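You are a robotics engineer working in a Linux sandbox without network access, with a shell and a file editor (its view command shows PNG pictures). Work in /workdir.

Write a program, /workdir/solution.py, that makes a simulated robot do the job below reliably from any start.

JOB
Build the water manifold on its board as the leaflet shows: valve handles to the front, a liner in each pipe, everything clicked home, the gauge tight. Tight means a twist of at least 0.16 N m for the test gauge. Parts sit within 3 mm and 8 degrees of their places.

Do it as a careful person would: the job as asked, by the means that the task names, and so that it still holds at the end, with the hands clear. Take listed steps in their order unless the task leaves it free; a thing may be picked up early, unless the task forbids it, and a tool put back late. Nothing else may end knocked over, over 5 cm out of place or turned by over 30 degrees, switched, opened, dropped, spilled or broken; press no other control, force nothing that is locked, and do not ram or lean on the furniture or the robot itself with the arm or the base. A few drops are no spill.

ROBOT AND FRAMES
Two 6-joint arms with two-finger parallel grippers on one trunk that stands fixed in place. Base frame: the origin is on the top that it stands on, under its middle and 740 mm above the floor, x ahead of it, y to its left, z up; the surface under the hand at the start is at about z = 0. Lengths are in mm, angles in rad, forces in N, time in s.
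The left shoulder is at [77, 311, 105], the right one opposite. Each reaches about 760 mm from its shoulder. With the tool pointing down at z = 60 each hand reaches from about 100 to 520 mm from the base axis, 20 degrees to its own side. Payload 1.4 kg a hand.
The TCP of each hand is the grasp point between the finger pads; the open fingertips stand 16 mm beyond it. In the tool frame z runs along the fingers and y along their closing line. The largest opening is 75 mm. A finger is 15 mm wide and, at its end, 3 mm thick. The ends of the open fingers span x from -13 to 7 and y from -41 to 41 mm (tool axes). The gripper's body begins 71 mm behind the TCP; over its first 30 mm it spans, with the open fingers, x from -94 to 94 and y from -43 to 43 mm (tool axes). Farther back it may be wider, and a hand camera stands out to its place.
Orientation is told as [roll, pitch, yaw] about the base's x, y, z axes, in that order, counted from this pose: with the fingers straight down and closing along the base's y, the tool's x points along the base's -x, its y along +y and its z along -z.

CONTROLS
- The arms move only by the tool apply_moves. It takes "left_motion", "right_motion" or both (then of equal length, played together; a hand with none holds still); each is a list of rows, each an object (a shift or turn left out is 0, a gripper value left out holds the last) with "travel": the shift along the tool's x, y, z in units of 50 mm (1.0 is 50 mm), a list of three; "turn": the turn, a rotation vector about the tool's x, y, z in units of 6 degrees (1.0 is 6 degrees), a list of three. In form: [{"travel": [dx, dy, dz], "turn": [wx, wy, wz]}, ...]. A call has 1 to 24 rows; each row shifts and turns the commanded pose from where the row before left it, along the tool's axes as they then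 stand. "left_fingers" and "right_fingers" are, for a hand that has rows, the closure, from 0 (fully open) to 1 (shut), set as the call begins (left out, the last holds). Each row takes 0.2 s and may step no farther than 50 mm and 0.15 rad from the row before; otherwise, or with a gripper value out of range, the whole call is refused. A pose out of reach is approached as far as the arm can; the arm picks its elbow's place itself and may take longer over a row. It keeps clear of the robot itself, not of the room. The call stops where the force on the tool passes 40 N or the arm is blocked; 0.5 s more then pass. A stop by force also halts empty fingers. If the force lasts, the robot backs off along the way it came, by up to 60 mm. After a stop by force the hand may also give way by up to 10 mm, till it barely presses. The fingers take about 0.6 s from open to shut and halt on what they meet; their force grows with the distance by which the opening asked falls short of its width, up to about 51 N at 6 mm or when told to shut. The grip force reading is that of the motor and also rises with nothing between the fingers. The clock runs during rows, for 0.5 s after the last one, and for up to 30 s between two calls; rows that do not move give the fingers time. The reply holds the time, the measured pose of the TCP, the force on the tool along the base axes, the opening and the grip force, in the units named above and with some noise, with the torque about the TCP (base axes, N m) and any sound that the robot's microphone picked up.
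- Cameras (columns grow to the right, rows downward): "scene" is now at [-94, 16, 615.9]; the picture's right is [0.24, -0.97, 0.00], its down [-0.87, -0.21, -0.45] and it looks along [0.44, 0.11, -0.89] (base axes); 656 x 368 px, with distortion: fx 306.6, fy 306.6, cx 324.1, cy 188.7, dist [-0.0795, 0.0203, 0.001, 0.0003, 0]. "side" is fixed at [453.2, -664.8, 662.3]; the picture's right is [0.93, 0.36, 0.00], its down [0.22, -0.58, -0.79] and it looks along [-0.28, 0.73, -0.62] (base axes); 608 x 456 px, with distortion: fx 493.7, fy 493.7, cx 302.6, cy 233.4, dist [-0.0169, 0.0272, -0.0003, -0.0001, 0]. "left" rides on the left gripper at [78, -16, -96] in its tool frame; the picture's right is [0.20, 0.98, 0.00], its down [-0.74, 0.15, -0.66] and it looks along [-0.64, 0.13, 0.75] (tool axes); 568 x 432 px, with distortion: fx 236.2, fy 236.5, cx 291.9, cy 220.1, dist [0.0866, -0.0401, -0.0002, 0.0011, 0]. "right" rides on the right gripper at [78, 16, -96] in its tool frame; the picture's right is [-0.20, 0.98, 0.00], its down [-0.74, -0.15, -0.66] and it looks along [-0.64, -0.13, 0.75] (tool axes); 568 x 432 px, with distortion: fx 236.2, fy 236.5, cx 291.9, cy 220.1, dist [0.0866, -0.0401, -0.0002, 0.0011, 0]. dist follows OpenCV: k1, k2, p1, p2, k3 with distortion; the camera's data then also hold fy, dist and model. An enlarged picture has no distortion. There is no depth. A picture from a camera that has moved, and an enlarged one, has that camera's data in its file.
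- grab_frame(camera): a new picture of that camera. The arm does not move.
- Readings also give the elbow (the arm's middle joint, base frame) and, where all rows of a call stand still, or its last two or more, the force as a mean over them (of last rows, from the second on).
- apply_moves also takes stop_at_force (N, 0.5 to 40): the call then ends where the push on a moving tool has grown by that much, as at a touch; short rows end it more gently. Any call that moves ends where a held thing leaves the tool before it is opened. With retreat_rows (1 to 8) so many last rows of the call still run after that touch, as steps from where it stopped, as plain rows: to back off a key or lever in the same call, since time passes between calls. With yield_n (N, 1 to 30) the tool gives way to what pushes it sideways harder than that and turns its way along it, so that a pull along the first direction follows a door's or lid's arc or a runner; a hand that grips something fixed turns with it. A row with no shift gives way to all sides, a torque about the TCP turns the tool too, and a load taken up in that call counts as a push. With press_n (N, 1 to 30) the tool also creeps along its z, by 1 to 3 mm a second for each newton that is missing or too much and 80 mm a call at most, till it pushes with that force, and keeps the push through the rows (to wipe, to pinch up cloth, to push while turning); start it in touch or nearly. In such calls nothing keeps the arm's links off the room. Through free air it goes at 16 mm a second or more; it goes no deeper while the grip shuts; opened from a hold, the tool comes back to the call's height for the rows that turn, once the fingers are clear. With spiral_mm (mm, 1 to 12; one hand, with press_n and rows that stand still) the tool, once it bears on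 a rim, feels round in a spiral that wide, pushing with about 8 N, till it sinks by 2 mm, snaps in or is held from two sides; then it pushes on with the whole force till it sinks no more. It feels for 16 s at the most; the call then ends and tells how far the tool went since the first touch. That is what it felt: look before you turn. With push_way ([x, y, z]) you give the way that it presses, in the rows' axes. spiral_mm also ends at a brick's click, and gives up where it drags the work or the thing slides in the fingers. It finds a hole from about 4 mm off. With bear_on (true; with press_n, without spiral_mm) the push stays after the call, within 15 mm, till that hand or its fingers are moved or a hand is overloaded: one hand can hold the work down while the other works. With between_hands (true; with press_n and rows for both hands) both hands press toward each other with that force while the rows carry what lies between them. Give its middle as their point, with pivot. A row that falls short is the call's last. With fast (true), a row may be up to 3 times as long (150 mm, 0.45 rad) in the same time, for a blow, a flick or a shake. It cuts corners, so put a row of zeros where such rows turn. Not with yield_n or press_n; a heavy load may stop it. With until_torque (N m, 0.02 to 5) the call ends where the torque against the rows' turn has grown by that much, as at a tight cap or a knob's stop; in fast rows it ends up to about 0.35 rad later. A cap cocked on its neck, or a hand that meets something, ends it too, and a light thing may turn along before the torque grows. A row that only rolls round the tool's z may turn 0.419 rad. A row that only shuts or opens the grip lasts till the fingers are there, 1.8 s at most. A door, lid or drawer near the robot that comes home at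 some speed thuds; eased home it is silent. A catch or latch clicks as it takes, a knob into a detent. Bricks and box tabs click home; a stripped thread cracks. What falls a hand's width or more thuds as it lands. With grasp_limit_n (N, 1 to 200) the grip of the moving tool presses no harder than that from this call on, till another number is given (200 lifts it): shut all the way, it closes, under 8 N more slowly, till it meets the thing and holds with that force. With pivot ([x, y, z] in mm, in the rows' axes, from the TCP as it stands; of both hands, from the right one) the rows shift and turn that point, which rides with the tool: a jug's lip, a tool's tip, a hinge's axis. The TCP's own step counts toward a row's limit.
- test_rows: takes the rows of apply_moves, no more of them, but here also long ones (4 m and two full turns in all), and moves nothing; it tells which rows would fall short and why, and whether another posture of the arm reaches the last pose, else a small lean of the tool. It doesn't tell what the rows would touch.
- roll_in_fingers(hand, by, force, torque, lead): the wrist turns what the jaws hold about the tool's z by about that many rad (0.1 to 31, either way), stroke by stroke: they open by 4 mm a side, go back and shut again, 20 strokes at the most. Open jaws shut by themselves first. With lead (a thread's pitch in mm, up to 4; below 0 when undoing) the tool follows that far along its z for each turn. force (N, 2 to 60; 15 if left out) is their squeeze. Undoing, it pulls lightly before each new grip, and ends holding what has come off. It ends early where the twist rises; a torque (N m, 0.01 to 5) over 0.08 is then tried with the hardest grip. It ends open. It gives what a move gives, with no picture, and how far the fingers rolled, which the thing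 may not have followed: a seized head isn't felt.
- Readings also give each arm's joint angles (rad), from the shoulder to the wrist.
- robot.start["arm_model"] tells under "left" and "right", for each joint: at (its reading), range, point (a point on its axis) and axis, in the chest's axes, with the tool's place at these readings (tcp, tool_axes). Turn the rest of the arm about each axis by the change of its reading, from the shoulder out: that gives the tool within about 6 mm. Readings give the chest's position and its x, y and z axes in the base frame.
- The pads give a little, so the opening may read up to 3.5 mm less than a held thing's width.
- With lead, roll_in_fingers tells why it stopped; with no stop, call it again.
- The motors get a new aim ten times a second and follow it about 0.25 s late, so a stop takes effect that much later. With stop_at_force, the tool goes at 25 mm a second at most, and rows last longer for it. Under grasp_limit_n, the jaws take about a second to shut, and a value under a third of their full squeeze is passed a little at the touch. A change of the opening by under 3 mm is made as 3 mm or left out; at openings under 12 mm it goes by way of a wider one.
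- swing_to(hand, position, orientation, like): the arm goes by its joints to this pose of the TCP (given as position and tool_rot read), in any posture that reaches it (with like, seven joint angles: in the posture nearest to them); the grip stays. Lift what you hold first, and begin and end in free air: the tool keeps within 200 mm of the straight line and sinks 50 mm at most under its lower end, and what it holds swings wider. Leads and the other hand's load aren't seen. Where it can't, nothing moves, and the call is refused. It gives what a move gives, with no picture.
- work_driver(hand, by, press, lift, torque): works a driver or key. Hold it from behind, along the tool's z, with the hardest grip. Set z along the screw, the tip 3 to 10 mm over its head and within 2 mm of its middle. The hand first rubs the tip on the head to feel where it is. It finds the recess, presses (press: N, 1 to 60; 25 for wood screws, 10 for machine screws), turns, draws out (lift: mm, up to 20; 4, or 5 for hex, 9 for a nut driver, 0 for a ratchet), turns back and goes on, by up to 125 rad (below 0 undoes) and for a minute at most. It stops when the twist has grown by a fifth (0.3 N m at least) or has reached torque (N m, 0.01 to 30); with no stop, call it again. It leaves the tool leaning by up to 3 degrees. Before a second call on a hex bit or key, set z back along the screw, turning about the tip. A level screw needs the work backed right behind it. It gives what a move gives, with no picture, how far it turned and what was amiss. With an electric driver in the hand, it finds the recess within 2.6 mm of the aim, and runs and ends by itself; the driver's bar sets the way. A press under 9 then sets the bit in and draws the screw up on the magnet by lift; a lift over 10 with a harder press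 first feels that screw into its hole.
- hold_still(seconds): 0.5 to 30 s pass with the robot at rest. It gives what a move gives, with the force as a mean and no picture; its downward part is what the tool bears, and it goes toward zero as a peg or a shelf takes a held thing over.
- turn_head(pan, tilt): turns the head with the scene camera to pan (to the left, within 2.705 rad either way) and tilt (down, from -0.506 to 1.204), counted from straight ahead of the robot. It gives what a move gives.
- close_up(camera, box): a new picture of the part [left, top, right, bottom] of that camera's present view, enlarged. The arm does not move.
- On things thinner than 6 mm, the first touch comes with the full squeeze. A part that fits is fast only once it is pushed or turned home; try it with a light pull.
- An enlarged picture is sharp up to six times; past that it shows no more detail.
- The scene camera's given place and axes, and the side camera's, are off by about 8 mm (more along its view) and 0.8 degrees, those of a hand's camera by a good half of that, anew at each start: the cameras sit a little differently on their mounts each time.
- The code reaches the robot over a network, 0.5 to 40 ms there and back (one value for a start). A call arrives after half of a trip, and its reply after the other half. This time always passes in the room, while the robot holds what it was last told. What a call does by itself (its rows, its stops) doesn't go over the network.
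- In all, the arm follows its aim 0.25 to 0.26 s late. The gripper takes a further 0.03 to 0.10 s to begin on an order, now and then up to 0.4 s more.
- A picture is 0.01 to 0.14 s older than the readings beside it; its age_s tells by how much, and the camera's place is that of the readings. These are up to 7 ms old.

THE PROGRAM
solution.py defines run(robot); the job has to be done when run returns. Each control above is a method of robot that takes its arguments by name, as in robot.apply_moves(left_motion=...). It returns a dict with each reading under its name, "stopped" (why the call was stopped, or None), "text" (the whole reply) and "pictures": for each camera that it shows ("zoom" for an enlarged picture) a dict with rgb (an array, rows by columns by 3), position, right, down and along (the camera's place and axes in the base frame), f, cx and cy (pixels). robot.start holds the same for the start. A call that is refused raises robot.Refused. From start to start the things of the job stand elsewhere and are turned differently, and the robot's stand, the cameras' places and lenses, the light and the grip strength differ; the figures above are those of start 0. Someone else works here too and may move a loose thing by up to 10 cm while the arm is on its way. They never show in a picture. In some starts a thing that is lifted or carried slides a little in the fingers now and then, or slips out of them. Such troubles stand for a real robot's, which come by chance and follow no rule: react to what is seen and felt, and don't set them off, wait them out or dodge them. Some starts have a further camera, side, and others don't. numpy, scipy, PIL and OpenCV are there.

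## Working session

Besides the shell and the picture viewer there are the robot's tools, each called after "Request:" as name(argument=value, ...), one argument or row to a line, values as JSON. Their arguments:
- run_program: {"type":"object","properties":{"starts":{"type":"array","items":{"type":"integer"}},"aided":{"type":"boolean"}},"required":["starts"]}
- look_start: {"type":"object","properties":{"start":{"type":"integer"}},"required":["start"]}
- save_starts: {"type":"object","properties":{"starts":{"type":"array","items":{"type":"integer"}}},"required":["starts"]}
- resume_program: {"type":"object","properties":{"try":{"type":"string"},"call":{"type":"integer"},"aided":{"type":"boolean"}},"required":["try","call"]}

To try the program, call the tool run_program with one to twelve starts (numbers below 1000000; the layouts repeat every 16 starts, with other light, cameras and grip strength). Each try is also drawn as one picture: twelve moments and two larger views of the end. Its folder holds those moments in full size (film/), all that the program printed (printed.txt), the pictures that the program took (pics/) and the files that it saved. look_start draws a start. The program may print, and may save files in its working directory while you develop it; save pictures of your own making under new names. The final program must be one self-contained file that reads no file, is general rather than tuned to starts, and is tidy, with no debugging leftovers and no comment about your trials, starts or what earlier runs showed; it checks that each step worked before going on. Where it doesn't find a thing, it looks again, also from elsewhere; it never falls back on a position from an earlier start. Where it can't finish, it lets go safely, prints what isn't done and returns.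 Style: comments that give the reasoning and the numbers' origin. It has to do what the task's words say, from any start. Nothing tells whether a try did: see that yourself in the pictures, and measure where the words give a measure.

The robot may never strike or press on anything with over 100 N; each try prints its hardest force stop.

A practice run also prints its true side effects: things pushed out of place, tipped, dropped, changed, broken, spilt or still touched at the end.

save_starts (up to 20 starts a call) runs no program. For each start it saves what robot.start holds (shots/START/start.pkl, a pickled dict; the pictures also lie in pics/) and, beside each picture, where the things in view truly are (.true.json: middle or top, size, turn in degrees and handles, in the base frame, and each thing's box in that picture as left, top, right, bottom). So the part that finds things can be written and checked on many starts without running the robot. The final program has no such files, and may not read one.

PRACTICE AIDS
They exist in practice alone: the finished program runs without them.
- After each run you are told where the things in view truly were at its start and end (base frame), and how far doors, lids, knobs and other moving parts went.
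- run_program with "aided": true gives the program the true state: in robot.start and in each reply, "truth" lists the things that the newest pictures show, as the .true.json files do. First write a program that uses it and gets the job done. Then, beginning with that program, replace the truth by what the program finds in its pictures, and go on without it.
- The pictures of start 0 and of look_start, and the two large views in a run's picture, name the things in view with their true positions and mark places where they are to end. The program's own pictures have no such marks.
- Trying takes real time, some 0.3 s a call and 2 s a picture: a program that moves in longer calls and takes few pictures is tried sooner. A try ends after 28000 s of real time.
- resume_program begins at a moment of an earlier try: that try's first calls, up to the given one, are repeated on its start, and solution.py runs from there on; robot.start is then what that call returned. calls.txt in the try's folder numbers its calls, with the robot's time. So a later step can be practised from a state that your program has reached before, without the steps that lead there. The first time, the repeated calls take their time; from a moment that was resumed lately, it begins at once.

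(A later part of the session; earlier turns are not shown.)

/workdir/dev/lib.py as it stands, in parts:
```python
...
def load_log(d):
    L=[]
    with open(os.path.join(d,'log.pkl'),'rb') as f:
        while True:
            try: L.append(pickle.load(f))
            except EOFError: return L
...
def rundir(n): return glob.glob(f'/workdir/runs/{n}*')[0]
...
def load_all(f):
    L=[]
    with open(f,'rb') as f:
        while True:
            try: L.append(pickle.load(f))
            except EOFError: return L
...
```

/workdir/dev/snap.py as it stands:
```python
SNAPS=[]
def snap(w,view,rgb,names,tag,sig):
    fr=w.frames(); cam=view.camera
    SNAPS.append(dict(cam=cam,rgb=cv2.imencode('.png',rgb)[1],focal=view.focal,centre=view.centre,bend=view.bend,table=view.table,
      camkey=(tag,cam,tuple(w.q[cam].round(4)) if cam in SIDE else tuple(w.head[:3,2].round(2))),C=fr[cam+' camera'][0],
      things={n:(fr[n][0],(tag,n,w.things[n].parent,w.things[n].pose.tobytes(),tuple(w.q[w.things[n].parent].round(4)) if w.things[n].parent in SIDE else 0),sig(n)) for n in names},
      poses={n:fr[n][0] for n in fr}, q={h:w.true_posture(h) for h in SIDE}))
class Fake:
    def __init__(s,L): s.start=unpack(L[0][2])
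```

```bash
cd /workdir; cat src/i_job.py; cat dev/harness.py dev/x4.py dev/x5.py; cat mk.sh res.sh dev/ed.py
```

```text
# ---------------------------------------------------------------------------------------------
# The job
# ---------------------------------------------------------------------------------------------

BAR_WEIGHT = 6.5


def steps():
    """The leaflet's steps: each part, the thing it sits on, and its pose there."""
    yield 'bar', 'board', shift(z=CRADLE_FLOOR)
    yield 'first clamp', 'board', shift(0, PIN_Y, CRADLE_TOP)
    yield 'second clamp', 'board', shift(0, -PIN_Y, CRADLE_TOP)
    yield 'gauge', 'bar', shift(0, PORT_Y, PORT_TOP - GRIPS['gauge'].depth)
    for colour in OUTLETS:
        yield colour + ' valve', 'bar', shift(0, STUB_Y[colour], STUB_TOP - GRIPS['valve'].depth)
    for kind, under, top in (('pipe', 'valve', 66), ('liner', 'pipe', 84), ('cap', 'pipe', 85.5)):
        for colour in OUTLETS:
            yield f'{colour} {kind}', f'{colour} {under}', shift(z=top - GRIPS[kind].depth)


class Job:
    def __init__(self, robot):
        self.rig = Rig(robot)
        self.world = self.rig.world
        self.finder, self.planner = Finder(self.rig), Planner(self.world)
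        self.hand = None    # the one at work; the other is parked

    def use(self, hand):
        if self.hand not in (hand, None):
            self.rig.park(self.hand)
        self.hand = hand

    def approach(self, name, parent, seat):
        """Brings a hand over a part, and returns the move once the part is seen right under it."""
        world, rig = self.world, self.rig
        seen = False
        for _ in range(8):
            if not self.finder.known(name):
                self.finder.look_again()
                self.hand, seen = None, False
            if not self.finder.known(name):
                raise Trouble(f'the {name} is not to be found')
            move = self.planner.plan(name, parent, seat, self.hand, seen)
            pose = world.pose(name)
            above = self.planner.raised(move.hand, pose @ move.grasp, self.planner.rises(name, pose)[0])
            off = as_six(inverse(world.pose(move.hand)) @ above)
            if seen and move.hand == self.hand and length(off[:3]) < 30 and length(off[3:]) < 0.45:
                return move, above
            self.use(move.hand)
            rig.travel(move.hand, posture(move.hand, above), GRIPS[kind_of(name)].width + SPARE)
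            seen = self.finder.spot(move.hand, name)
        raise Trouble(f'the {name} cannot be made out')

    def pick(self, name, parent, seat):
        world, rig, grip = self.world, self.rig, GRIPS[kind_of(name)]
        move, above = self.approach(name, parent, seat)
        hand, pose = move.hand, world.pose(name)
        tool = pose @ move.grasp
        rig.steer(hand, above, 25)
        rig.steer(hand, shift(z=15) @ tool, 20)
        rig.servo(hand, tool, 1.0 if kind_of(name) == 'liner' else 1.8, pace=10)
        if not grip.width - 4 < rig.set_fingers(hand, 0) < grip.width + 2:
            raise Trouble(f'the fingers did not close on the {name}')
        # The flat fingers square the part up and centre it; only its place in their plane stays.
        off = as_six(inverse(world.pose(hand)) @ tool) * [1, 0, 1, 0, 1, 0]
        world.put(name, hand, nudge(off) @ inverse(move.grasp), (0, 0, 0, 0, 0, 0.12 * (kind_of(name) == 'valve')))
        self.finder.loosen(name, 1.5)
        rig.weight[hand] = BAR_WEIGHT * (name == 'bar')
        rig.steer(hand, shift(z=25) @ tool, 12)
        rig.servo(hand, self.planner.raised(hand, tool, self.planner.rises(name, pose)[1]), 6, pace=25)
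        self.finder.held(rig.view(hand), name)
        return move

    def held(self, name):
        """A held part's pose in the tool."""
        return inverse(self.world.pose(self.hand)) @ self.world.pose(name)

    def over(self, name, move, rise):
        """The tool's pose that has the held part so high over its seat."""
        return self.world.pose(move.parent) @ move.seat @ shift(z=rise) @ inverse(self.held(name))

    def offset(self, name, move):
        """Where a part is thought to be, against its seat."""
        return as_six(inverse(self.world.pose(move.parent) @ move.seat) @ self.world.pose(name))

    def foot(self, name):
        """The lowest corners of a held part, in the tool."""
        corners = self.world.things[name].shape.corners()
        return carry(self.held(name), corners[corners[:, 2] < 2])

    def height(self, name, move):
        """How high the highest point of a held part's foot is over its seat."""
        seat = self.world.pose(move.parent) @ move.seat
        return carry(inverse(seat) @ self.world.pose(self.hand), self.foot(name))[:, 2].max()

    def sight(self, name):
        if not all(self.finder.sight(self.hand, name)):
            raise Trouble(f'the {name} or its seat cannot be made out')

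    def bring(self, name, move, rise):
        """Carries the held part over its seat, with room to spare should it slide, and looks at both."""
        load = self.world.things[name].shape, self.held(name)
        above = self.planner.raised(self.hand, self.over(name, move, rise), HOVER)
        self.rig.travel(self.hand, self.rig.reach(self.hand, above), load=load)
        self.sight(name)

    def enter(self, name, move):
        """Gets the held part's foot into its seat. Where it lands on the rim, it is lifted and aimed anew."""
        rig, hand, mouth = self.rig, self.hand, GRIPS[kind_of(name)].depth
        self.bring(name, move, mouth)
        # A miss that the pictures do not show is searched for on a small circle.
        for aside in np.vstack([np.zeros((2, 3)), 1.3 * circle(6)[[0, 3, 1, 4, 2, 5]]]):
            rig.servo(hand, shift(*aside) @ self.over(name, move, mouth + 5), 1.5, self.foot(name))
            self.sight(name)
            rig.servo(hand, shift(*aside) @ self.over(name, move, mouth + 2.5), 0.6, self.foot(name))
            for rise in (mouth - 3, mouth - 8):
                rig.steer(hand, shift(*aside) @ self.over(name, move, rise), 4, free=False)
            if name == 'bar':
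                # The cradles' end walls have no lead-in: an end that lands on one is slid off it.
                for along in (0, 4, -4, 0):
                    rig.steer(hand, self.over(name, move._replace(seat=move.seat @ shift(y=along)), 14), 4, free=False)
            self.sight(name)
            if self.height(name, move) < mouth - (4.5 if name == 'bar' else 2.5):
                return
        raise Trouble(f'the {name} does not enter its seat')

    def lower(self, name, move):
        """Lowers the held part till it is home or holds the hand up."""
        for rise in np.arange(self.offset(name, move)[2] - 7, -9, -7):
            self.rig.steer(self.hand, self.over(name, move, max(rise, -4)), 4, free=False)
            if self.offset(name, move)[2] > rise + 5:
                break

    def let_go(self, name, move):
        """Opens the fingers with the arm slack, and draws the hand up and clear."""
        world, rig, hand = self.world, self.rig, self.hand
        rig.weight[hand] = 0.0
        rig.play(hand, [rig.lead(hand, world.q[hand], 0.5)] * 2)
        world.put(name, move.parent, move.seat, (0.3, 0.3, 0.5, 0.008, 0.008, 0.1 * (kind_of(name) == 'valve')))
        rig.set_fingers(hand, GRIPS[kind_of(name)].width + 12)
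        self.withdraw(name)

    def withdraw(self, name):
        world, rig, hand = self.world, self.rig, self.hand
        top = carry(world.pose(name), world.things[name].shape.corners())[:, 2].max()
        tool = world.pose(hand)
        rig.steer(hand, shift(z=12) @ tool, 8)
        rig.steer(hand, self.planner.raised(hand, tool, max(top, Room.LOOSE_TOP) + 30 - tool[2, 3]), 20)

    def screw(self, move):
        """Screws the gauge in, stroke by stroke, and tightens it."""
        world, rig, hand = self.world, self.rig, self.hand
        level = list(PITCHES).index(0)
        seat = world.pose('bar') @ move.seat
        tools = seat @ shift(z=2) @ grasps('gauge')[level]
        free = np.isfinite(self.planner.seating(Room(world, hand, ['gauge', *SIDE]), 'gauge', seat)[level])
        # A stroke goes clockwise over the longest run of headings that the arm has room for.
        joined = free & np.roll(free, 1) & (abs(np.diff(posture(hand, tools)[np.arange(-1, len(tools)), 5])) < 1)
        runs = [np.argmin(np.roll(joined, -1 - i)[::-1]) for i in range(len(tools))]
        first, stroke = tools[np.argmax(runs)], max(runs) * 15 * DEG
        if stroke < 0.5:
            raise Trouble('there is no room to turn the gauge')

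        def turn(start, end, push=0.0):
            """Turns the tool clockwise about the port. Returns the twist, by the lag of the wrist's roll."""
            angles = np.linspace(start, end, int(abs(end - start) / 0.13) + 2)[1:]
            lag = rig.follow(hand, seat @ spin(2, -angles) @ inverse(seat) @ first, push)
            return SIDE[hand] * lag[5] * STIFFNESS[5] / 1000

        def regrip(angle, squeeze):
            rig.set_fingers(hand, GRIPS['gauge'].width + 12)
            turn(angle, 0)
            rig.servo(hand, first, 1.5)
            if abs(rig.set_fingers(hand, 0, squeeze) - GRIPS['gauge'].width) > 4:
                raise Trouble('the gauge is out of its port')

        world.put('gauge', 'bar', move.seat, (0.3, 0.3, 0.5, 0.008, 0.008, 0))
        angle = (heading(first) - heading(world.pose(hand)) + 0.2) % (2 * np.pi) - 0.2
        # The thread has four turns. A grip of 8 N slips at about 0.25 N m, which ends the free run
        # gently; one of 20 N slips at about 0.55 N m, well over the twist asked for and friction.
        for _ in range(int(6 * 2 * np.pi / stroke) + 3):
            regrip(angle, 8)
            angle = stroke
            if turn(0, stroke, 2) > 0.15:
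                regrip(angle, 20)
                twists = []
                for angle in np.arange(0.1, 0.51, 0.1):
                    twists.append(turn(angle - 0.1, angle))
                if max(twists) > 0.35:
                    return
        raise Trouble('the gauge does not get tight')

    def fit(self, name, parent, seat):
        """One part, from where it lies to its seat."""
        move = self.pick(name, parent, seat)
        while move.parent == 'table':
            self.bring(name, move, 15)
            self.lower(name, move)
            self.let_go(name, move)
            self.world.doubt(self.world.things[name].slot, (2, 2, 0, 0, 0, 0))
            move = self.pick(name, parent, seat)
        self.enter(name, move)
        if name == 'gauge':
            self.screw(move)
        else:
            self.lower(name, move)
            if kind_of(name) not in ('bar', 'liner') and not self.rig.press(self.hand, self.over(name, move, 0)):
                raise Trouble(f'the {name} does not snap home')
        self.let_go(name, move)
        return move


# ==== DEV HARNESS ====
import pickle, time, traceback, os
np.set_printoptions(precision=2, suppress=True, linewidth=170)
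_OUT = open('out.txt', 'w'); _T0 = time.time(); _TAP = None; _JOB = None; RESUME = None; VERB = 1
def pr(*a): print('%3d %4.0f' % (_TAP.n, _TAP.t), *a, file=_OUT, flush=True)
_USUAL = ('left joints allow', 'right joints allow', 't:', 'left_', 'right_', 'chest', 'head pan')
class Tap:
    def __init__(s, robot):
        global _TAP; _TAP = s
        s.r, s.start, s.Refused = robot, robot.start, robot.Refused; s.n = s.n0 = 0; s.t = 0; s.truth = {}; s.keep('start', {}, robot.start)
    def keep(s, name, k, r):
        r = dict(r); s.t = r.get('t', s.t)
        for t in r.get('truth') or []: s.truth.setdefault(t['name'], {})[s.n] = s.truth.get(t['name'], {}).get(s.n, []) + [t]
        if r.get('pictures'):
            r['pictures'] = {c: dict(p, rgb=cv2.imencode('.png', p['rgb'])[1]) for c, p in r['pictures'].items() if c != 'side'}
        with open('log.pkl', 'ab') as f: pickle.dump((name, k, r), f)
    def __getattr__(s, name):
        if name.startswith('__'): raise AttributeError(name)
        def f(**k):
            r = getattr(s.r, name)(**k); s.n += 1; s.keep(name, k, r)
            odd = [l for l in r['text'].split('\n') if l and not l.startswith(_USUAL)]
            if odd and name not in ('grab_frame', 'close_up'): pr('>>', name, ' | '.join(odd)[:500])
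            return r
        return f
_TRUE = {'bar': 'brass manifold bar', 'clamp': 'saddle clamp', 'gauge': 'test gauge', 'liner': 'pipe liner'}
def true_of(name):
    k = kind_of(name); c = name.split()[0]
    if name == 'gauge2':
        n = max(_TAP.truth['test gauge']); t = _TAP.truth['test gauge'][n][0]; return 'true@%d %s yaw %s tilt %s z %s' % (n, t['centre'], t['yaw'], t['tilt'], t['foot_top_z'])
    key = _TRUE.get(k) or {'valve': c + ' ball valve', 'pipe': c + ' pipe length'}.get(k)
    if key not in _TAP.truth or not _JOB.finder.known(name): return ''
    n = max(_TAP.truth[key]); mid = carry(_JOB.world.pose(name), _JOB.world.things[name].shape.middle()[None])[0]
    t = min(_TAP.truth[key][n], key=lambda t: length(mid - t['centre']))
    return 'true@%d %s yaw %s tilt %s z %s est %s' % (n, t['centre'], t['yaw'], t['tilt'], t['foot_top_z'], mid.round(1))
def dump_state(job):
    w, r = job.world, job.rig
    return dict(state=w.state.copy(), cover=w.cover.copy(), things={n: (t.parent, t.pose) for n, t in w.things.items()}, slots={n: t.slot for n, t in w.things.items()}, q=dict(w.q), opening=dict(w.opening), head=w.head,
                aim=dict(r.aim), sag={h: v.copy() for h, v in r.sag.items()}, weight=dict(r.weight), table=r.table_colour, hand=job.hand, n=_TAP.n, i=_TAP.n - _TAP.n0)
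def load_state(job, S):
    w, r = job.world, job.rig
    w.state, w.cover, w.q, w.opening, w.head = S['state'].copy(), S['cover'].copy(), dict(S['q']), dict(S['opening']), S['head']
    for n, (p, T) in S['things'].items(): w.things[n].parent, w.things[n].pose = p, T
    r.aim, r.sag, r.weight, r.table_colour, job.hand = dict(S['aim']), dict(S['sag']), dict(S['weight']), S['table'], S['hand']
def checkpoint(tag, **more):
    pickle.dump(dict(dump_state(_JOB), **more), open('state_%03d.pkl' % _TAP.n, 'wb')); pr('== checkpoint', tag)
def start_job(robot):
    global _JOB
    tap = Tap(robot)
    if RESUME: tap.start = dict(robot.start, pictures={})
    _JOB = Job(tap); S = None
    if RESUME: S = pickle.load(open(RESUME, 'rb')); load_state(_JOB, S); tap.n = tap.n0 = S['n']
    return _JOB, S
_vinit = View.__init__
def _vi(s, camera, picture, table):
    _vinit(s, camera, picture, table); s.raw = picture['rgb']; s.n = _TAP.n; s.over = None
    if _JOB.hand:
        with open('views.pkl', 'ab') as f: pickle.dump(('before', s.n, camera, small(dump_state(_JOB))), f)
def small(S): return dict(S, cover=S['cover'].astype(np.float32))
View.__init__ = _vi
_fit = World.fit
def _f(s, view, names):
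    m = _fit(s, view, names); m.view = view
    if view.camera != 'scene' or VERB > 1:
        pr('   fit', view.camera, 'strain %.1f' % m.strain, '; '.join('%s %d/%d/%d' % (n, 100 * m.shown[n], 100 * m.edges[n], 100 * m.colour[n]) for n in names if m.shown[n] > .05))
    return m
World.fit = _f
_acc = World.accept
def _a(s, m):
    _acc(s, m); v = m.view; sc = 1.6
    if v.over is None: v.over = cv2.resize(np.ascontiguousarray(v.raw[:, :, ::-1]), None, fx=sc, fy=sc, interpolation=cv2.INTER_CUBIC)
    for p, h in zip(m.samples.pixels, m.hit): cv2.circle(v.over, tuple(int(a) for a in ((p + .5) * sc - .5) * 16), 13, (0, 255, 0) if h else (255, 0, 255), -1, cv2.LINE_AA, 4)
    cv2.imwrite('fit_%03d.jpg' % v.n, v.over)
    if _JOB.hand:
        with open('views.pkl', 'ab') as f: pickle.dump(('after', v.n, v.camera, dict(dump_state(_JOB), cover=None, names=[n for n in m.edges if m.sound(n)])), f)
World.accept = _a
_steer = Rig.steer
def _s(s, hand, pose, *a, **k):
    r = _steer(s, hand, pose, *a, **k); T = s.world.pose(hand)
    if VERB: pr('   steer', hand[0], pose[:3, 3].round(0), 'miss', (T[:3, 3] - pose[:3, 3]).round(1), (as_six(T @ inverse(pose))[3:] * 1e3).round(0), 'sag', (s.sag[hand] * 1e3).round(0), 'F', s.reply[hand + '_force'], a[1:] or '', k or '')
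    return r
Rig.steer = _s
_plan = Planner.plan
def _p(s, name, *a):
    m = _plan(s, name, *a); pr('plan', name, m.hand, '%.2f' % m.cost, 'pitch', round(180 - lean(m.grasp) / DEG), m.parent, true_of(name)); return m
Planner.plan = _p
def off(name,move):
    o=_JOB.offset(name,move); return 'off %s'%((o*[1,1,1,1e3,1e3,1e3]).round(1))
def wrapm(cls,m,after):
    f=getattr(cls,m)
    def g(s,*a,**k):
        r=f(s,*a,**k); after(r,*a); return r
    setattr(cls,m,g)
_MV=[None]
wrapm(Job,'pick',lambda r,name,*a:(_MV.__setitem__(0,r),pr('picked',name,'width',_JOB.world.opening[r.hand]),checkpoint(name+' picked',move=tuple(r),name=name)))
wrapm(Job,'sight',lambda r,name:pr('sight',off(name,_MV[0]),true_of(name)))
wrapm(Job,'lower',lambda r,name,move:pr('lowered',off(name,move)))
_play=Rig.play; _PRESS=[0]
def _pl(s,hand,*a,**k):
    r=_play(s,hand,*a,**k)
    if _PRESS[0]: pr('  push',s.reply[hand+'_force'],s.reply[hand+'_wrist_torque'],(s.world.pose(hand)[:3,3]-_PRESS[0][0][:3,3]).round(1),true_of(_NAME[0]).split(' est')[0])
    return r
Rig.play=_pl; _press=Rig.press; _NAME=[None]
def _pr(s,hand,pose):
    _PRESS[0]=(pose,) if PUSHLOG else 0
    try: r=_press(s,hand,pose)
    finally: _PRESS[0]=0
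    pr('pressed',r); return r
Rig.press=_pr
def after(job,name,move):
    w=job.world; v=job.rig.view(job.hand); w.doubt(w.things[name].slot,(0,0,3,0,0,0)); job.finder.settle(v,job.finder.in_sight(v)); pr('DONE',name,off(name,move),true_of(name)); checkpoint(name+' done',name=name)
VERB=0; LAST=14; PUSHLOG=1
def run(robot):
    job,S=start_job(robot); todo=list(steps())[:LAST]
    try:
        if not S: job.finder.survey(); checkpoint('survey')
        elif 'name' in S:
            todo=todo[[t[0] for t in todo].index(S['name'])+('move' not in S):]
            if 'move' in S:
                def once(*a): del job.pick; _MV[0]=Move(*S['move']); return _MV[0]
                job.pick=once
        for st in todo: _NAME[0]=st[0]; after(job,st[0],job.fit(*st))
    except Exception: pr(traceback.format_exc())
exec(open('/workdir/dev/x4.py').read())
def run(robot):
    job,S=start_job(robot); rig,w=job.rig,job.world; name=S['name']; move=_MV[0]=Move(*S['move']); mouth=GRIPS[kind_of(name)].depth
    job.finder.held=lambda v,n:True
    try:
        job.bring(name,move,mouth); whole=rig.view('scene')
        for rise in (5,):
            rig.servo(job.hand,job.over(name,move,mouth+rise),1.0); v=rig.view(job.hand); job.finder.settle(v,job.finder.in_sight(v)); job.finder.held(v,name)
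            pts=carry(w.pose(move.parent)@move.seat,np.array([(x,y,z) for x in(-12,12) for y in (-12,12) for z in (mouth-12,mouth+28)],float))
            rig.close_up(v,pts); rig.close_up(whole,pts); pr(true_of(name),true_of(move.parent))
    except Exception: pr(traceback.format_exc())
#!/bin/bash
# mk.sh [dev file]: builds solution.py; with a dev file the harness is appended
cd /workdir; if [ -n "$1" ]; then cat src/*.py dev/harness.py dev/$1.py > solution.py; else cat src/*.py > solution.py; fi; python3 -m py_compile solution.py
#!/bin/bash
# res.sh dev run call [extra python]: builds a solution that resumes from a checkpoint
cd /workdir; ./mk.sh $1; echo "RESUME='$(ls -d /workdir/runs/$2* | head -1)/state_$(printf %03d $3).pkl'; $4" >> solution.py; grep -n "^ *[0-9]" runs/$2*/calls.txt | tail -1 | cut -c1-100
def sub(f,a,b,n=1):
    f='/workdir/'+f; s=open(f).read(); assert s.count(a)>=1,(f,a); open(f,'w').write(s.replace(a,b) if n==0 else s.replace(a,b,n))
def between(f,a,b,new):
    f='/workdir/'+f; s=open(f).read(); i=s.index(a); j=s.index(b,i) if b else len(s); open(f,'w').write(s[:i]+new+s[j:])
```

```bash
cd /workdir; cat dev/lib.py dev/z.py dev/show.py; cat runs/024_start0/out.txt | tail -30; nproc; free -g
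```

```text
import glob,pickle,json,time,sys,os
for _f in sorted(glob.glob('/workdir/src/*.py')): exec(compile(open(_f).read(),_f,'exec'))
np.set_printoptions(precision=3,suppress=True,linewidth=170)
def draw(view,rgb,samples,hit=None,sc=1.6,extra=None):
    m=cv2.resize(np.ascontiguousarray(rgb[:,:,::-1]),None,fx=sc,fy=sc,interpolation=cv2.INTER_CUBIC)
    def dot(p,c,r=14):
        if abs(p).max()<5000: cv2.circle(m,tuple(int(a) for a in ((p+.5)*sc-.5)*16),r,c,-1,cv2.LINE_AA,4)
    if samples is not None:
        for i,p in enumerate(samples.pixels): dot(p,(0,255,0) if hit is None or hit[i] else (255,0,255))
    if extra is not None:
        for p in extra: dot(p,(255,255,0))
    return m
def head_pose(pic):
    A=np.array([pic['right'],pic['down'],pic['along']],float); u,_,v=np.linalg.svd(A); T=shift(*pic['position']); T[:3,:3]=(u@v).T; return T
def truth(s):
    T={}
    for f in sorted(glob.glob(f'/workdir/shots/{s}/pics/*.true.json')):
        for t in json.load(open(f))['things']: T[(t['name'],tuple(t['centre']))]=t
    return list(T.values())
def mont(ims,cols,name,w=None):
    w=w or ims[0].shape[1]; ims=[cv2.resize(m,(w,int(w*m.shape[0]/m.shape[1])),interpolation=cv2.INTER_AREA) for m in ims]; rows=[]
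    for i in range(0,len(ims),cols):
        r=ims[i:i+cols]; H=max(m.shape[0] for m in r)
        rows.append(np.hstack([np.pad(m,((0,H-m.shape[0]),(0,0),(0,0))) for m in r]+[np.zeros((H,w,3),np.uint8)]*(cols-len(r))))
    cv2.imwrite(name,np.vstack(rows))
def load_log(d):
    L=[]
    with open(os.path.join(d,'log.pkl'),'rb') as f:
        while True:
            try: L.append(pickle.load(f))
            except EOFError: return L
def unpack(r):
    r=dict(r)
    if r.get('pictures'): r['pictures']={c:dict(p,rgb=cv2.imdecode(p['rgb'],1)) for c,p in r['pictures'].items()}
    return r
class Replay:
    Refused=Exception
    def __init__(s,d): s.L=load_log(d); s.start=unpack(s.L[0][2]); s.i=0
    def __getattr__(s,name):
        def f(**k):
            j=s.i+1
            while j<len(s.L) and s.L[j][0]!=name and name!='apply_moves': j+=1
            if j<len(s.L) and s.L[j][0]==name: s.i=j
            return unpack(s.L[s.i][2])
        return f
_V=View
class View(_V):
    def __init__(s,c,p,t): _V.__init__(s,c,p,t); s.table=t; s.raw=p['rgb']
def rundir(n): return glob.glob(f'/workdir/runs/{n}*')[0]
def load_state(job,S):
    w,r=job.world,job.rig
    w.state,w.q,w.opening,w.head=S['state'].copy(),dict(S['q']),dict(S['opening']),S['head']
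    if S['cover'] is not None: w.cover=S['cover'].astype(float)
    for n,(p,T) in S['things'].items(): w.things[n].parent,w.things[n].pose=p,T
    r.aim,r.sag,r.weight,r.table_colour,job.hand=dict(S['aim']),dict(S['sag']),dict(S['weight']),S['table'],S['hand']
def load_all(f):
    L=[]
    with open(f,'rb') as f:
        while True:
            try: L.append(pickle.load(f))
            except EOFError: return L
def job_at(run,n):
    d=rundir(run); L=load_log(d)
    class R: start=dict(unpack(L[0][2]),pictures={})
    job=Job(R); S=pickle.load(open(f'{d}/state_{n:03d}.pkl','rb')); load_state(job,S); return job,S,L
def table(c):
    for p,row in zip(PITCHES,c):
        if np.isfinite(row).any(): print('%4d'%p,' '.join('%3.1f'%min(v,9.9) if np.isfinite(v) else ' . ' for v in row))
def view_at(run,n,first=0,tag='before'):
    d=rundir(run); L=load_log(d)
    class R: start=dict(unpack(L[0][2]),pictures={})
    job=Job(R); V=[v for v in load_all(d+'/views.pkl') if v[1]==n and v[0]=='before'][0]; S=V[3]; load_state(job,S)
    r=unpack(L[S['i']][2]); p=r['pictures'].get('zoom') or r['pictures'][V[2]]
    return job,View(V[2],p,job.rig.table_colour[V[2]])
def crop(m,c,half,sc=1.6):
    c=(np.array(c)*sc).astype(int); h=int(half*sc); return cv2.getRectSubPix(m,(2*h,2*h),tuple(float(a) for a in c))
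# z.py run cols half cx cy n... : enlarged raw crops with the estimate's samples
exec(open('/workdir/dev/lib.py').read())
run,cols,half=sys.argv[1],int(sys.argv[2]),int(sys.argv[3]); key=sys.argv[4]; d=rundir(run); L=load_log(d); V={}
for v in load_all(d+'/views.pkl'): V[v[1]]=v
class R: start=dict(unpack(L[0][2]),pictures={})
job=Job(R); w=job.world; ims=[]; sc=1800/cols/2/half
for n in sys.argv[5:]:
    tag,_,cam,S=V[int(n)]; load_state(job,S); r=unpack(L[S['i']][2]); v=View(cam,r['pictures'].get('zoom') or r['pictures'][cam],job.rig.table_colour[cam]); fr=w.frames()
    names=[m for m in fr if m in w.things and w.things[m].slot and m not in('leaflet',)]; s=Samples(w,v,names,w.state); nm=key.replace('_',' ')
    c=v.pixels(carry(inverse(fr[cam+' camera'][0])@fr[nm][0],w.things[nm].shape.middle()[None]))[0]
    m=crop(draw(v,v.raw,s,None,sc),c,half,sc); cv2.putText(m,n,(5,20),0,.6,(0,255,255),2); ims.append(m)
mont(ims,cols,'/workdir/view/m.png')
import sys,glob,cv2,numpy as np
d=glob.glob('/workdir/runs/'+sys.argv[1]+'*')[0] if not sys.argv[1].startswith('/') else sys.argv[1]
ims=[]
for a in sys.argv[3:]:
    crop=None
    if ':' in a: a,crop=a.split(':'); crop=[float(c) for c in crop.split(',')]
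    f=(glob.glob(f'{d}/fit_{int(a):03d}.jpg') if a.isdigit() else glob.glob(f'{d}/{a}')) or glob.glob(f'{d}/pics/{int(a)+1:03d}_*.png')
    m=cv2.imread(f[0]); H,W=m.shape[:2]
    if crop: m=m[int(crop[1]*H):int(crop[3]*H),int(crop[0]*W):int(crop[2]*W)]
    cols=int(sys.argv[2]); w=min(900,1800//cols); m=cv2.resize(m,(w,int(w*m.shape[0]/m.shape[1])),interpolation=cv2.INTER_AREA if m.shape[1]>w else cv2.INTER_CUBIC); cv2.putText(m,a,(5,20),0,.6,(0,255,255),2); ims.append(m)
rows=[]
for i in range(0,len(ims),cols):
    r=ims[i:i+cols]; H=max(m.shape[0] for m in r); rows.append(np.hstack([np.pad(m,((0,H-m.shape[0]),(0,0),(0,0))) for m in r]+[np.zeros((H,w,3),np.uint8)]*(cols-len(r))))
cv2.imwrite('/workdir/view/m.png',np.vstack(rows))
556  720    fit right strain 4.4 board 15/81/79; bar 8/79/50; gauge 60/88/97; first clamp 46/50/94; red valve 89/78/72; red pipe 63/63/61; blue valve 53/76/68; blue pipe 80/49/78; white pipe 46/71/48
556  720 sight off [   1.2    1.    47.    72.4 -104.9    7.8] true@556 [254.0, 140.0, 227.0] yaw -59.0 tilt 5 z [217.0, 238.0] est [260.8 134.1 228.1]
561  723    fit right strain 3.8 board 24/85/92; bar 15/77/30; gauge 60/89/97; first clamp 46/50/92; red valve 89/81/73; red pipe 63/57/59; blue valve 89/79/80; blue pipe 71/54/74; white valve 19/81/45; white pipe 71/77/50; orange pipe 8/77/57
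563  723 true@563 [252.0, 140.0, 203.0] yaw -59.0 tilt 3 z [193.0, 213.0] est [258.6 134.9 203.8] true@563 [255.0, 141.0, 148.0] yaw -44.0 tilt 0 z [106.0, 190.0] est [260.4 134.1 147.6]
2
               total        used        free      shared  buff/cache   available
Mem:               3           0           3           0           0           3
Swap:              0           0           0
```

```bash
cd /workdir; cat dev/calib.py dev/calib_par.py dev/mksnap.py; ls shots | head -40; ls view | head -50; du -sh runs
```

```text
# calib.py snaps.pkl... : bundle adjustment of the literals in the shape functions
exec(open('/workdir/dev/lib.py').read())
import re,scipy.sparse as sp,scipy.sparse.linalg as spl
from scipy.spatial import cKDTree
exec(open('/workdir/dev/calib_par.py').read())
SRC=open('/workdir/src/b_models.py').read()
def build(kind,vals):
    fn,args=KINDS[kind]; src=SRC; a=src.index('def '+fn); b=src.index('\n\n\n',a); body=src[a:b]; head=src[:src.index('def board_shape')]
    ns=dict(globals()); exec(head,ns); args=list(args)
    lit={k:v for (kk,k),v in vals.items() if kk==kind}
    for k,v in lit.items():
        if k[0].isalpha():
            if k.startswith('arg'): args[int(k[3:])]=v
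            elif k=='STUB0': ns['STUB_Y']={c:y+v for c,y in ns['STUB_Y'].items()}
            elif k=='STUBP': ns['STUB_Y']={c:y-i*v for i,(c,y) in enumerate(ns['STUB_Y'].items())}
            else: ns[k]=v
    def sub(m): return repr(float(lit[m.group(0)])) if m.group(0) in lit else m.group(0)
    body='\n'.join(l if re.search(r'Shape\(|patch|paint|range|def |"""|#',l) else re.sub(r'(?<![\w.])\d+\.?\d*(?![\w.])',sub,l) for l in body.split('\n'))
    exec(body,ns); return ns[fn](*args)
def kindof(n): return n if n in KINDS else n.split()[-1]
def init(kind,k):
    if k.startswith('arg'): return float(KINDS[kind][1][int(k[3:])])
    return 0.0 if k in('STUB0','STUBP') else float(globals()[k]) if k[0].isalpha() else float(k)
PAR=[(kind,k) for kind in PARS for k in PARS[kind].split()]; v0=np.array([init(*p) for p in PAR]); val=v0.copy()
S=[s for f in sys.argv[1:] if f.endswith('.pkl') for s in pickle.load(open(f,'rb'))]
W=World(); FING={n:t.shape for n,t in W.things.items()}
for s in S:
    v=View(s['cam'],dict(rgb=cv2.imdecode(s['rgb'],1),f=s['focal'][0],fy=s['focal'][1],cx=s['centre'][0],cy=s['centre'][1],dist=s['bend']),s['table']); v.tone=None; s['v']=v
CK={}; TK={}
for s in S:
    CK.setdefault(s['camkey'],[len(CK),s['C'],np.zeros(6)])
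    for n,(T,key,par) in s['things'].items(): TK.setdefault(key,[len(TK),T,np.zeros(6),par])
nP,nC=len(PAR),len(CK); N=nP+6*nC+6*len(TK)
sig=np.r_[np.full(nP,3.),np.tile([10,10,10,.04,.04,.04],nC),np.concatenate([t[3] for t in TK.values()])]
def full(sh,eye):
    so,sh.solids=sh.solids,[]; e=sh.seen_from(eye)[0]; sh.solids=so; return e
for it,reach in enumerate(REACH):
    vals=dict(zip(PAR,val)); SH={k:build(k,vals) for k in KINDS}
    DS={}
    for i,p in enumerate(PAR):
        for d in(1e-3,-1e-3):
            sh=build(p[0],{**vals,p:vals[p]+d})
            if len(sh.edges)==len(SH[p[0]].edges) and len(sh.flanks)==len(SH[p[0]].flanks): DS[i]=(sh,d); break
    H=np.eye(N); x=np.r_[val-v0,np.concatenate([c[2] for c in CK.values()]),np.concatenate([t[2] for t in TK.values()])]/sig; g=-x.copy(); ST={}
    for s in S:
        v=s['v']; ci,C0,cx=CK[s['camkey']]; C=C0@nudge(cx); Ci=inverse(C)
        TT={n:TK[k][1]@nudge(TK[k][2]) for n,(T,k,_) in s['things'].items()}
        scr=[(n,SH[kindof(n)],TT.get(n,T),-.15) for n,T in s['poses'].items() if kindof(n) in SH]+[(n,FING[n],C@inverse(s['C'])@s['poses'][n] if n.startswith(s['cam']) else s['poses'][n],1) for n in FING]
        for h in SIDE: ps=links(h,s['q'][h]); scr+=[(h,sh,ps[l],3) for j,(l,sh) in enumerate(W.body[h]) if j!=5]
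        s['dr']=[]
        for n,T in TT.items():
            kind=kindof(n); eye=(inverse(T)@C)[:3,3]
            if not v.shows(carry(Ci@T,SH[kind].corners())).any() and kind not in('board','bar'): continue
            e=SH[kind].seen_from(eye)[0]; e=e[v.shows(carry(Ci@T,e[:,:3]))]
            for m,sh,P,gr in scr:
                if m!=n and len(e): e=e[~sh.hides((inverse(P)@C)[:3,3],carry(inverse(P)@T,e[:,:3]),gr)]
            if len(e)<5: continue
            X=carry(Ci@T,e[:,:3]); u=v.pixels(X); D=np.stack([(v.pixels(X+.01*a)-u)/.01 for a in np.eye(3)],-1); Rr=(Ci@T)[:3,:3]
            al=(D@(e[:,3:6]@Rr.T)[...,None])[...,0]; sc=v.focal[0]/length(X); nn=unit(al)[:,::-1]*[-1,1]; gc=np.einsum('ni,nij->nj',nn,D); gt=gc@Rr
            noise=np.hypot(.35,.12*sc); off,st=v.edges_across(u,nn,reach*max(1,noise.mean()))
            tr=np.minimum(st/12,1)/(1+(off/(.7*reach*noise[:,None]))**2)**2; pk=np.arange(len(u)),tr.argmax(1); grp=e[:,6].astype(int)
            wt=tr[pk]/noise**2/np.sqrt(np.maximum(1,np.bincount(grp)[grp]/2))*(length(al)>.15*sc); r=off[pk]
            idx=[i for i in DS if PAR[i][0]==kind]; F0=full(SH[kind],eye); j=cKDTree(F0[:,:3]).query(e[:,:3])[1]; JP=[]
            for i in idx:
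                F1=full(DS[i][0],eye); JP.append(((F1[j,:3]-F0[j,:3])*gt).sum(1)/DS[i][1] if len(F1)==len(F0) else 0*r)
            ti=TK[s['things'][n][1]][0]; cols=np.r_[idx,nP+6*ci+np.arange(6),nP+6*nC+6*ti+np.arange(6)].astype(int)
            J=np.c_[np.array(JP).T.reshape(len(r),-1),-gc,-np.cross(X,gc),gt,np.cross(e[:,:3],gt)]*sig[cols]
            H[np.ix_(cols,cols)]+=J.T@(J*wt[:,None]); g[cols]+=J.T@(wt*r)
            hit=(st[pk]>0)&(abs(r)<2.2*noise); s['dr'].append((u,hit))
            if sc.mean()>MINSC:
                for q in np.unique(grp): a=ST.setdefault((kind,q),[0,0,e[grp==q,:3].mean(0)]); a[0]+=hit[grp==q].sum(); a[1]+=(grp==q).sum()
    dx=np.linalg.solve(H,g)*sig; val=val+dx[:nP]
    for c in CK.values(): c[2]=c[2]+dx[nP+6*c[0]:][:6]
    for t in TK.values(): t[2]=t[2]+dx[nP+6*nC+6*t[0]:][:6]
sd=np.sqrt(np.diag(np.linalg.inv(H)))[:nP]*3
for kind in PARS:
    print(kind,'hit %.2f'%(sum(a[0] for k,a in ST.items() if k[0]==kind)/max(1,sum(a[1] for k,a in ST.items() if k[0]==kind))),' '.join('%s->%.2f(%.2f)'%(p[1],val[i],sd[i]) for i,p in enumerate(PAR) if p[0]==kind))
    if kind in SHOW: print('    ',' '.join('%d:%.1f'%(k[1],a[0]/a[1]) for k,a in sorted(ST.items()) if k[0]==kind))
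pickle.dump([(s['rgb'],s['dr'],s['cam']) for s in S],open('/workdir/dev/calib_draw.pkl','wb'))
pickle.dump((CK,TK),open('/workdir/dev/calib_out.pkl','wb'))
KINDS={'board':('board_shape',()),'bar':('bar_shape',()),'clamp':('clamp_shape',()),'gauge':('gauge_shape',()),'holder':('holder_shape',()),'valve':('valve_shape',('red',)),'pipe':('pipe_shape',('red',)),
 'liner':('liner_shape',()),'cap':('cap_shape',('red',)),'pipe rack':('rack_shape',('wood',20,24)),'liner rack':('rack_shape',('brown',17,14)),'leaflet':('leaflet_shape',())}
PARS={'board':'54.8 199.8 17.4 47.5 32.5 46.5 31.5 86 138 BOARD_TOP CRADLE_TOP 65.7 STUB0 STUBP PIN_X PIN_Y 150.2 181 30 13.5 43 186.7 3.7','bar':'13.05 174.5 0.9 24.1 7.72 7.7 49.1 5.8 11.5 6.5 PORT_TOP PORT_Y STUB0 STUBP','clamp':'29.8 11.9 12.1 12.2 3.1 PIN_X',
 'gauge':'25 23.5 22.5','holder':'25 22','valve':'12.9 12.3 13.3 57.2 9 22 4.7 2.9','pipe':'7.9 6','liner':'5.87 7.6 4.5','cap':'13 26.8 31 9.9 5','pipe rack':'95 arg1 arg2','liner rack':'95 arg1 arg2'}
REACH=(8,6,4,3,3,2.5); SHOW=('bar','board'); MINSC=1.0; ZFREE=False
# mksnap.py run...: snapshots for calib.py from the views of real runs
exec(open('/workdir/dev/lib.py').read()); exec(open('/workdir/dev/snap.py').read())
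def sig(n):
    p=w.things[n].parent; k=kind_of(n)
    if p in SIDE: return [3,3,3,.05,.05,.1]
    if n=='board': return [.05,.05,.03,1e-4,1e-4,1e-4]
    if p=='table': return [3,3,.03,3e-4,3e-4,.1 if k in('valve','clamp') else .02 if k in('bar','rack') else 1e-4]
    return [1,1,2,.01,.01,.2 if k=='valve' else .02 if k in('bar','clamp') else 1e-4]
for r in sys.argv[1:]:
    d=rundir(r); L=load_log(d); V=load_all(d+'/views.pkl'); SNAPS.clear()
    class R: start=dict(unpack(L[0][2]),pictures={})
    job=Job(R); w=job.world; last={}; names={}
    for kind,n,cam,S in V:
        if kind=='after': last[n]=(cam,S); names.setdefault(n,set()).update(S['names'])
    n0=min(v[1] for v in V) if False else 0
    first=int(open(d+'/out.txt').readline().split()[0]) if not L[0][2].get('t',0)<1 else 0
    for n,(cam,S) in last.items():
        load_state(job,S); pics=unpack(L[S.get('i',n)][2]).get('pictures') or {}; pic=pics.get('zoom') or pics.get(cam)
        if pic is None: print('no pic',n); continue
        v=View(cam,pic,job.rig.table_colour[cam]); ns=[m for m in names[n] if w.things[m].slot and w.things[m].parent]
        if ns: snap(w,v,v.raw,ns,r,sig)
    pickle.dump(SNAPS,open(f'/workdir/dev/snap_{r}.pkl','wb')); print(r,len(SNAPS))
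0
1
10
11
12
13
14
15
2
3
4
5
6
7
8
9
a.png
b.png
ba_left0.png
ba_left1.png
ba_left2.png
ba_left5.png
ba_left6.png
ba_left7.png
ba_right0.png
ba_right1.png
ba_right5.png
ba_right6.png
ba_s0.png
ba_s1.png
ba_s2.png
ba_shut0.png
c.png
f1.png
f12.png
f3.png
f4.png
f5.png
m.png
m0.png
m1.png
m2.png
p_bar0.png
p_bar1.png
p_bar2.png
p_cap0.png
p_cap1.png
p_clamp0.png
p_clamp1.png
p_gauge0.png
p_gauge1.png
p_liner0.png
p_liner1.png
p_pipe0.png
p_pipe1.png
p_valve0.png
p_valve1.png
p_valve2.png
sc
500M	runs
```

```bash
cd /workdir; export OMP_NUM_THREADS=1; cat > dev/t17.py <<'EOF'
exec(open('/workdir/dev/lib.py').read())
d=rundir('024'); V=load_all(d+'/views.pkl'); print([(v[0],v[1],v[2]) for v in V])
L=load_log(d)
for i,l in enumerate(L):
    if l[2].get('pictures'): print(i,l[0],{c:{k:(np.round(v,2).tolist() if k!='rgb' and not isinstance(v,str) else '') for k,v in p.items()} for c,p in l[2]['pictures'].items()} if l[0]=='close_up' else '', l[1] if l[0]=='close_up' else '')
EOF
python3 dev/t17.py; python3 dev/show.py 024 2 pics/620_right.png pics/621_zoom.png
```

```text
[('before', 556, 'right'), ('after', 556, 'right'), ('before', 557, 'scene'), ('before', 561, 'right'), ('after', 561, 'right'), ('before', 562, 'right'), ('before', 563, 'scene')]
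0 start  
2 grab_frame  
3 grab_frame  
7 grab_frame  
8 close_up {'zoom': {'position': [181.4, 45.5, 263.6], 'right': [-0.8, 0.6, 0.1], 'down': [0.23, 0.15, 0.96], 'along': [0.56, 0.79, -0.26], 'f': 1227.3, 'cx': 350.9, 'cy': 410.5, 'age_s': 0.05, 'rgb': ''}} {'camera': 'right', 'box': [223.90372810843905, 140.6328676074665, 333.8184986128732, 224.23001700520518]}
9 close_up {'zoom': {'position': [-85.6, 25.8, 626.8], 'right': [0.33, -0.94, 0.0], 'down': [-0.77, -0.27, -0.58], 'along': [0.55, 0.19, -0.81], 'f': 1830.7, 'cx': 290.4, 'cy': 306.2, 'age_s': 0.05, 'rgb': ''}} {'camera': 'scene', 'box': [275.69473656751035, 138.10722184459715, 385.0280699008437, 199.44055517793046]}
```

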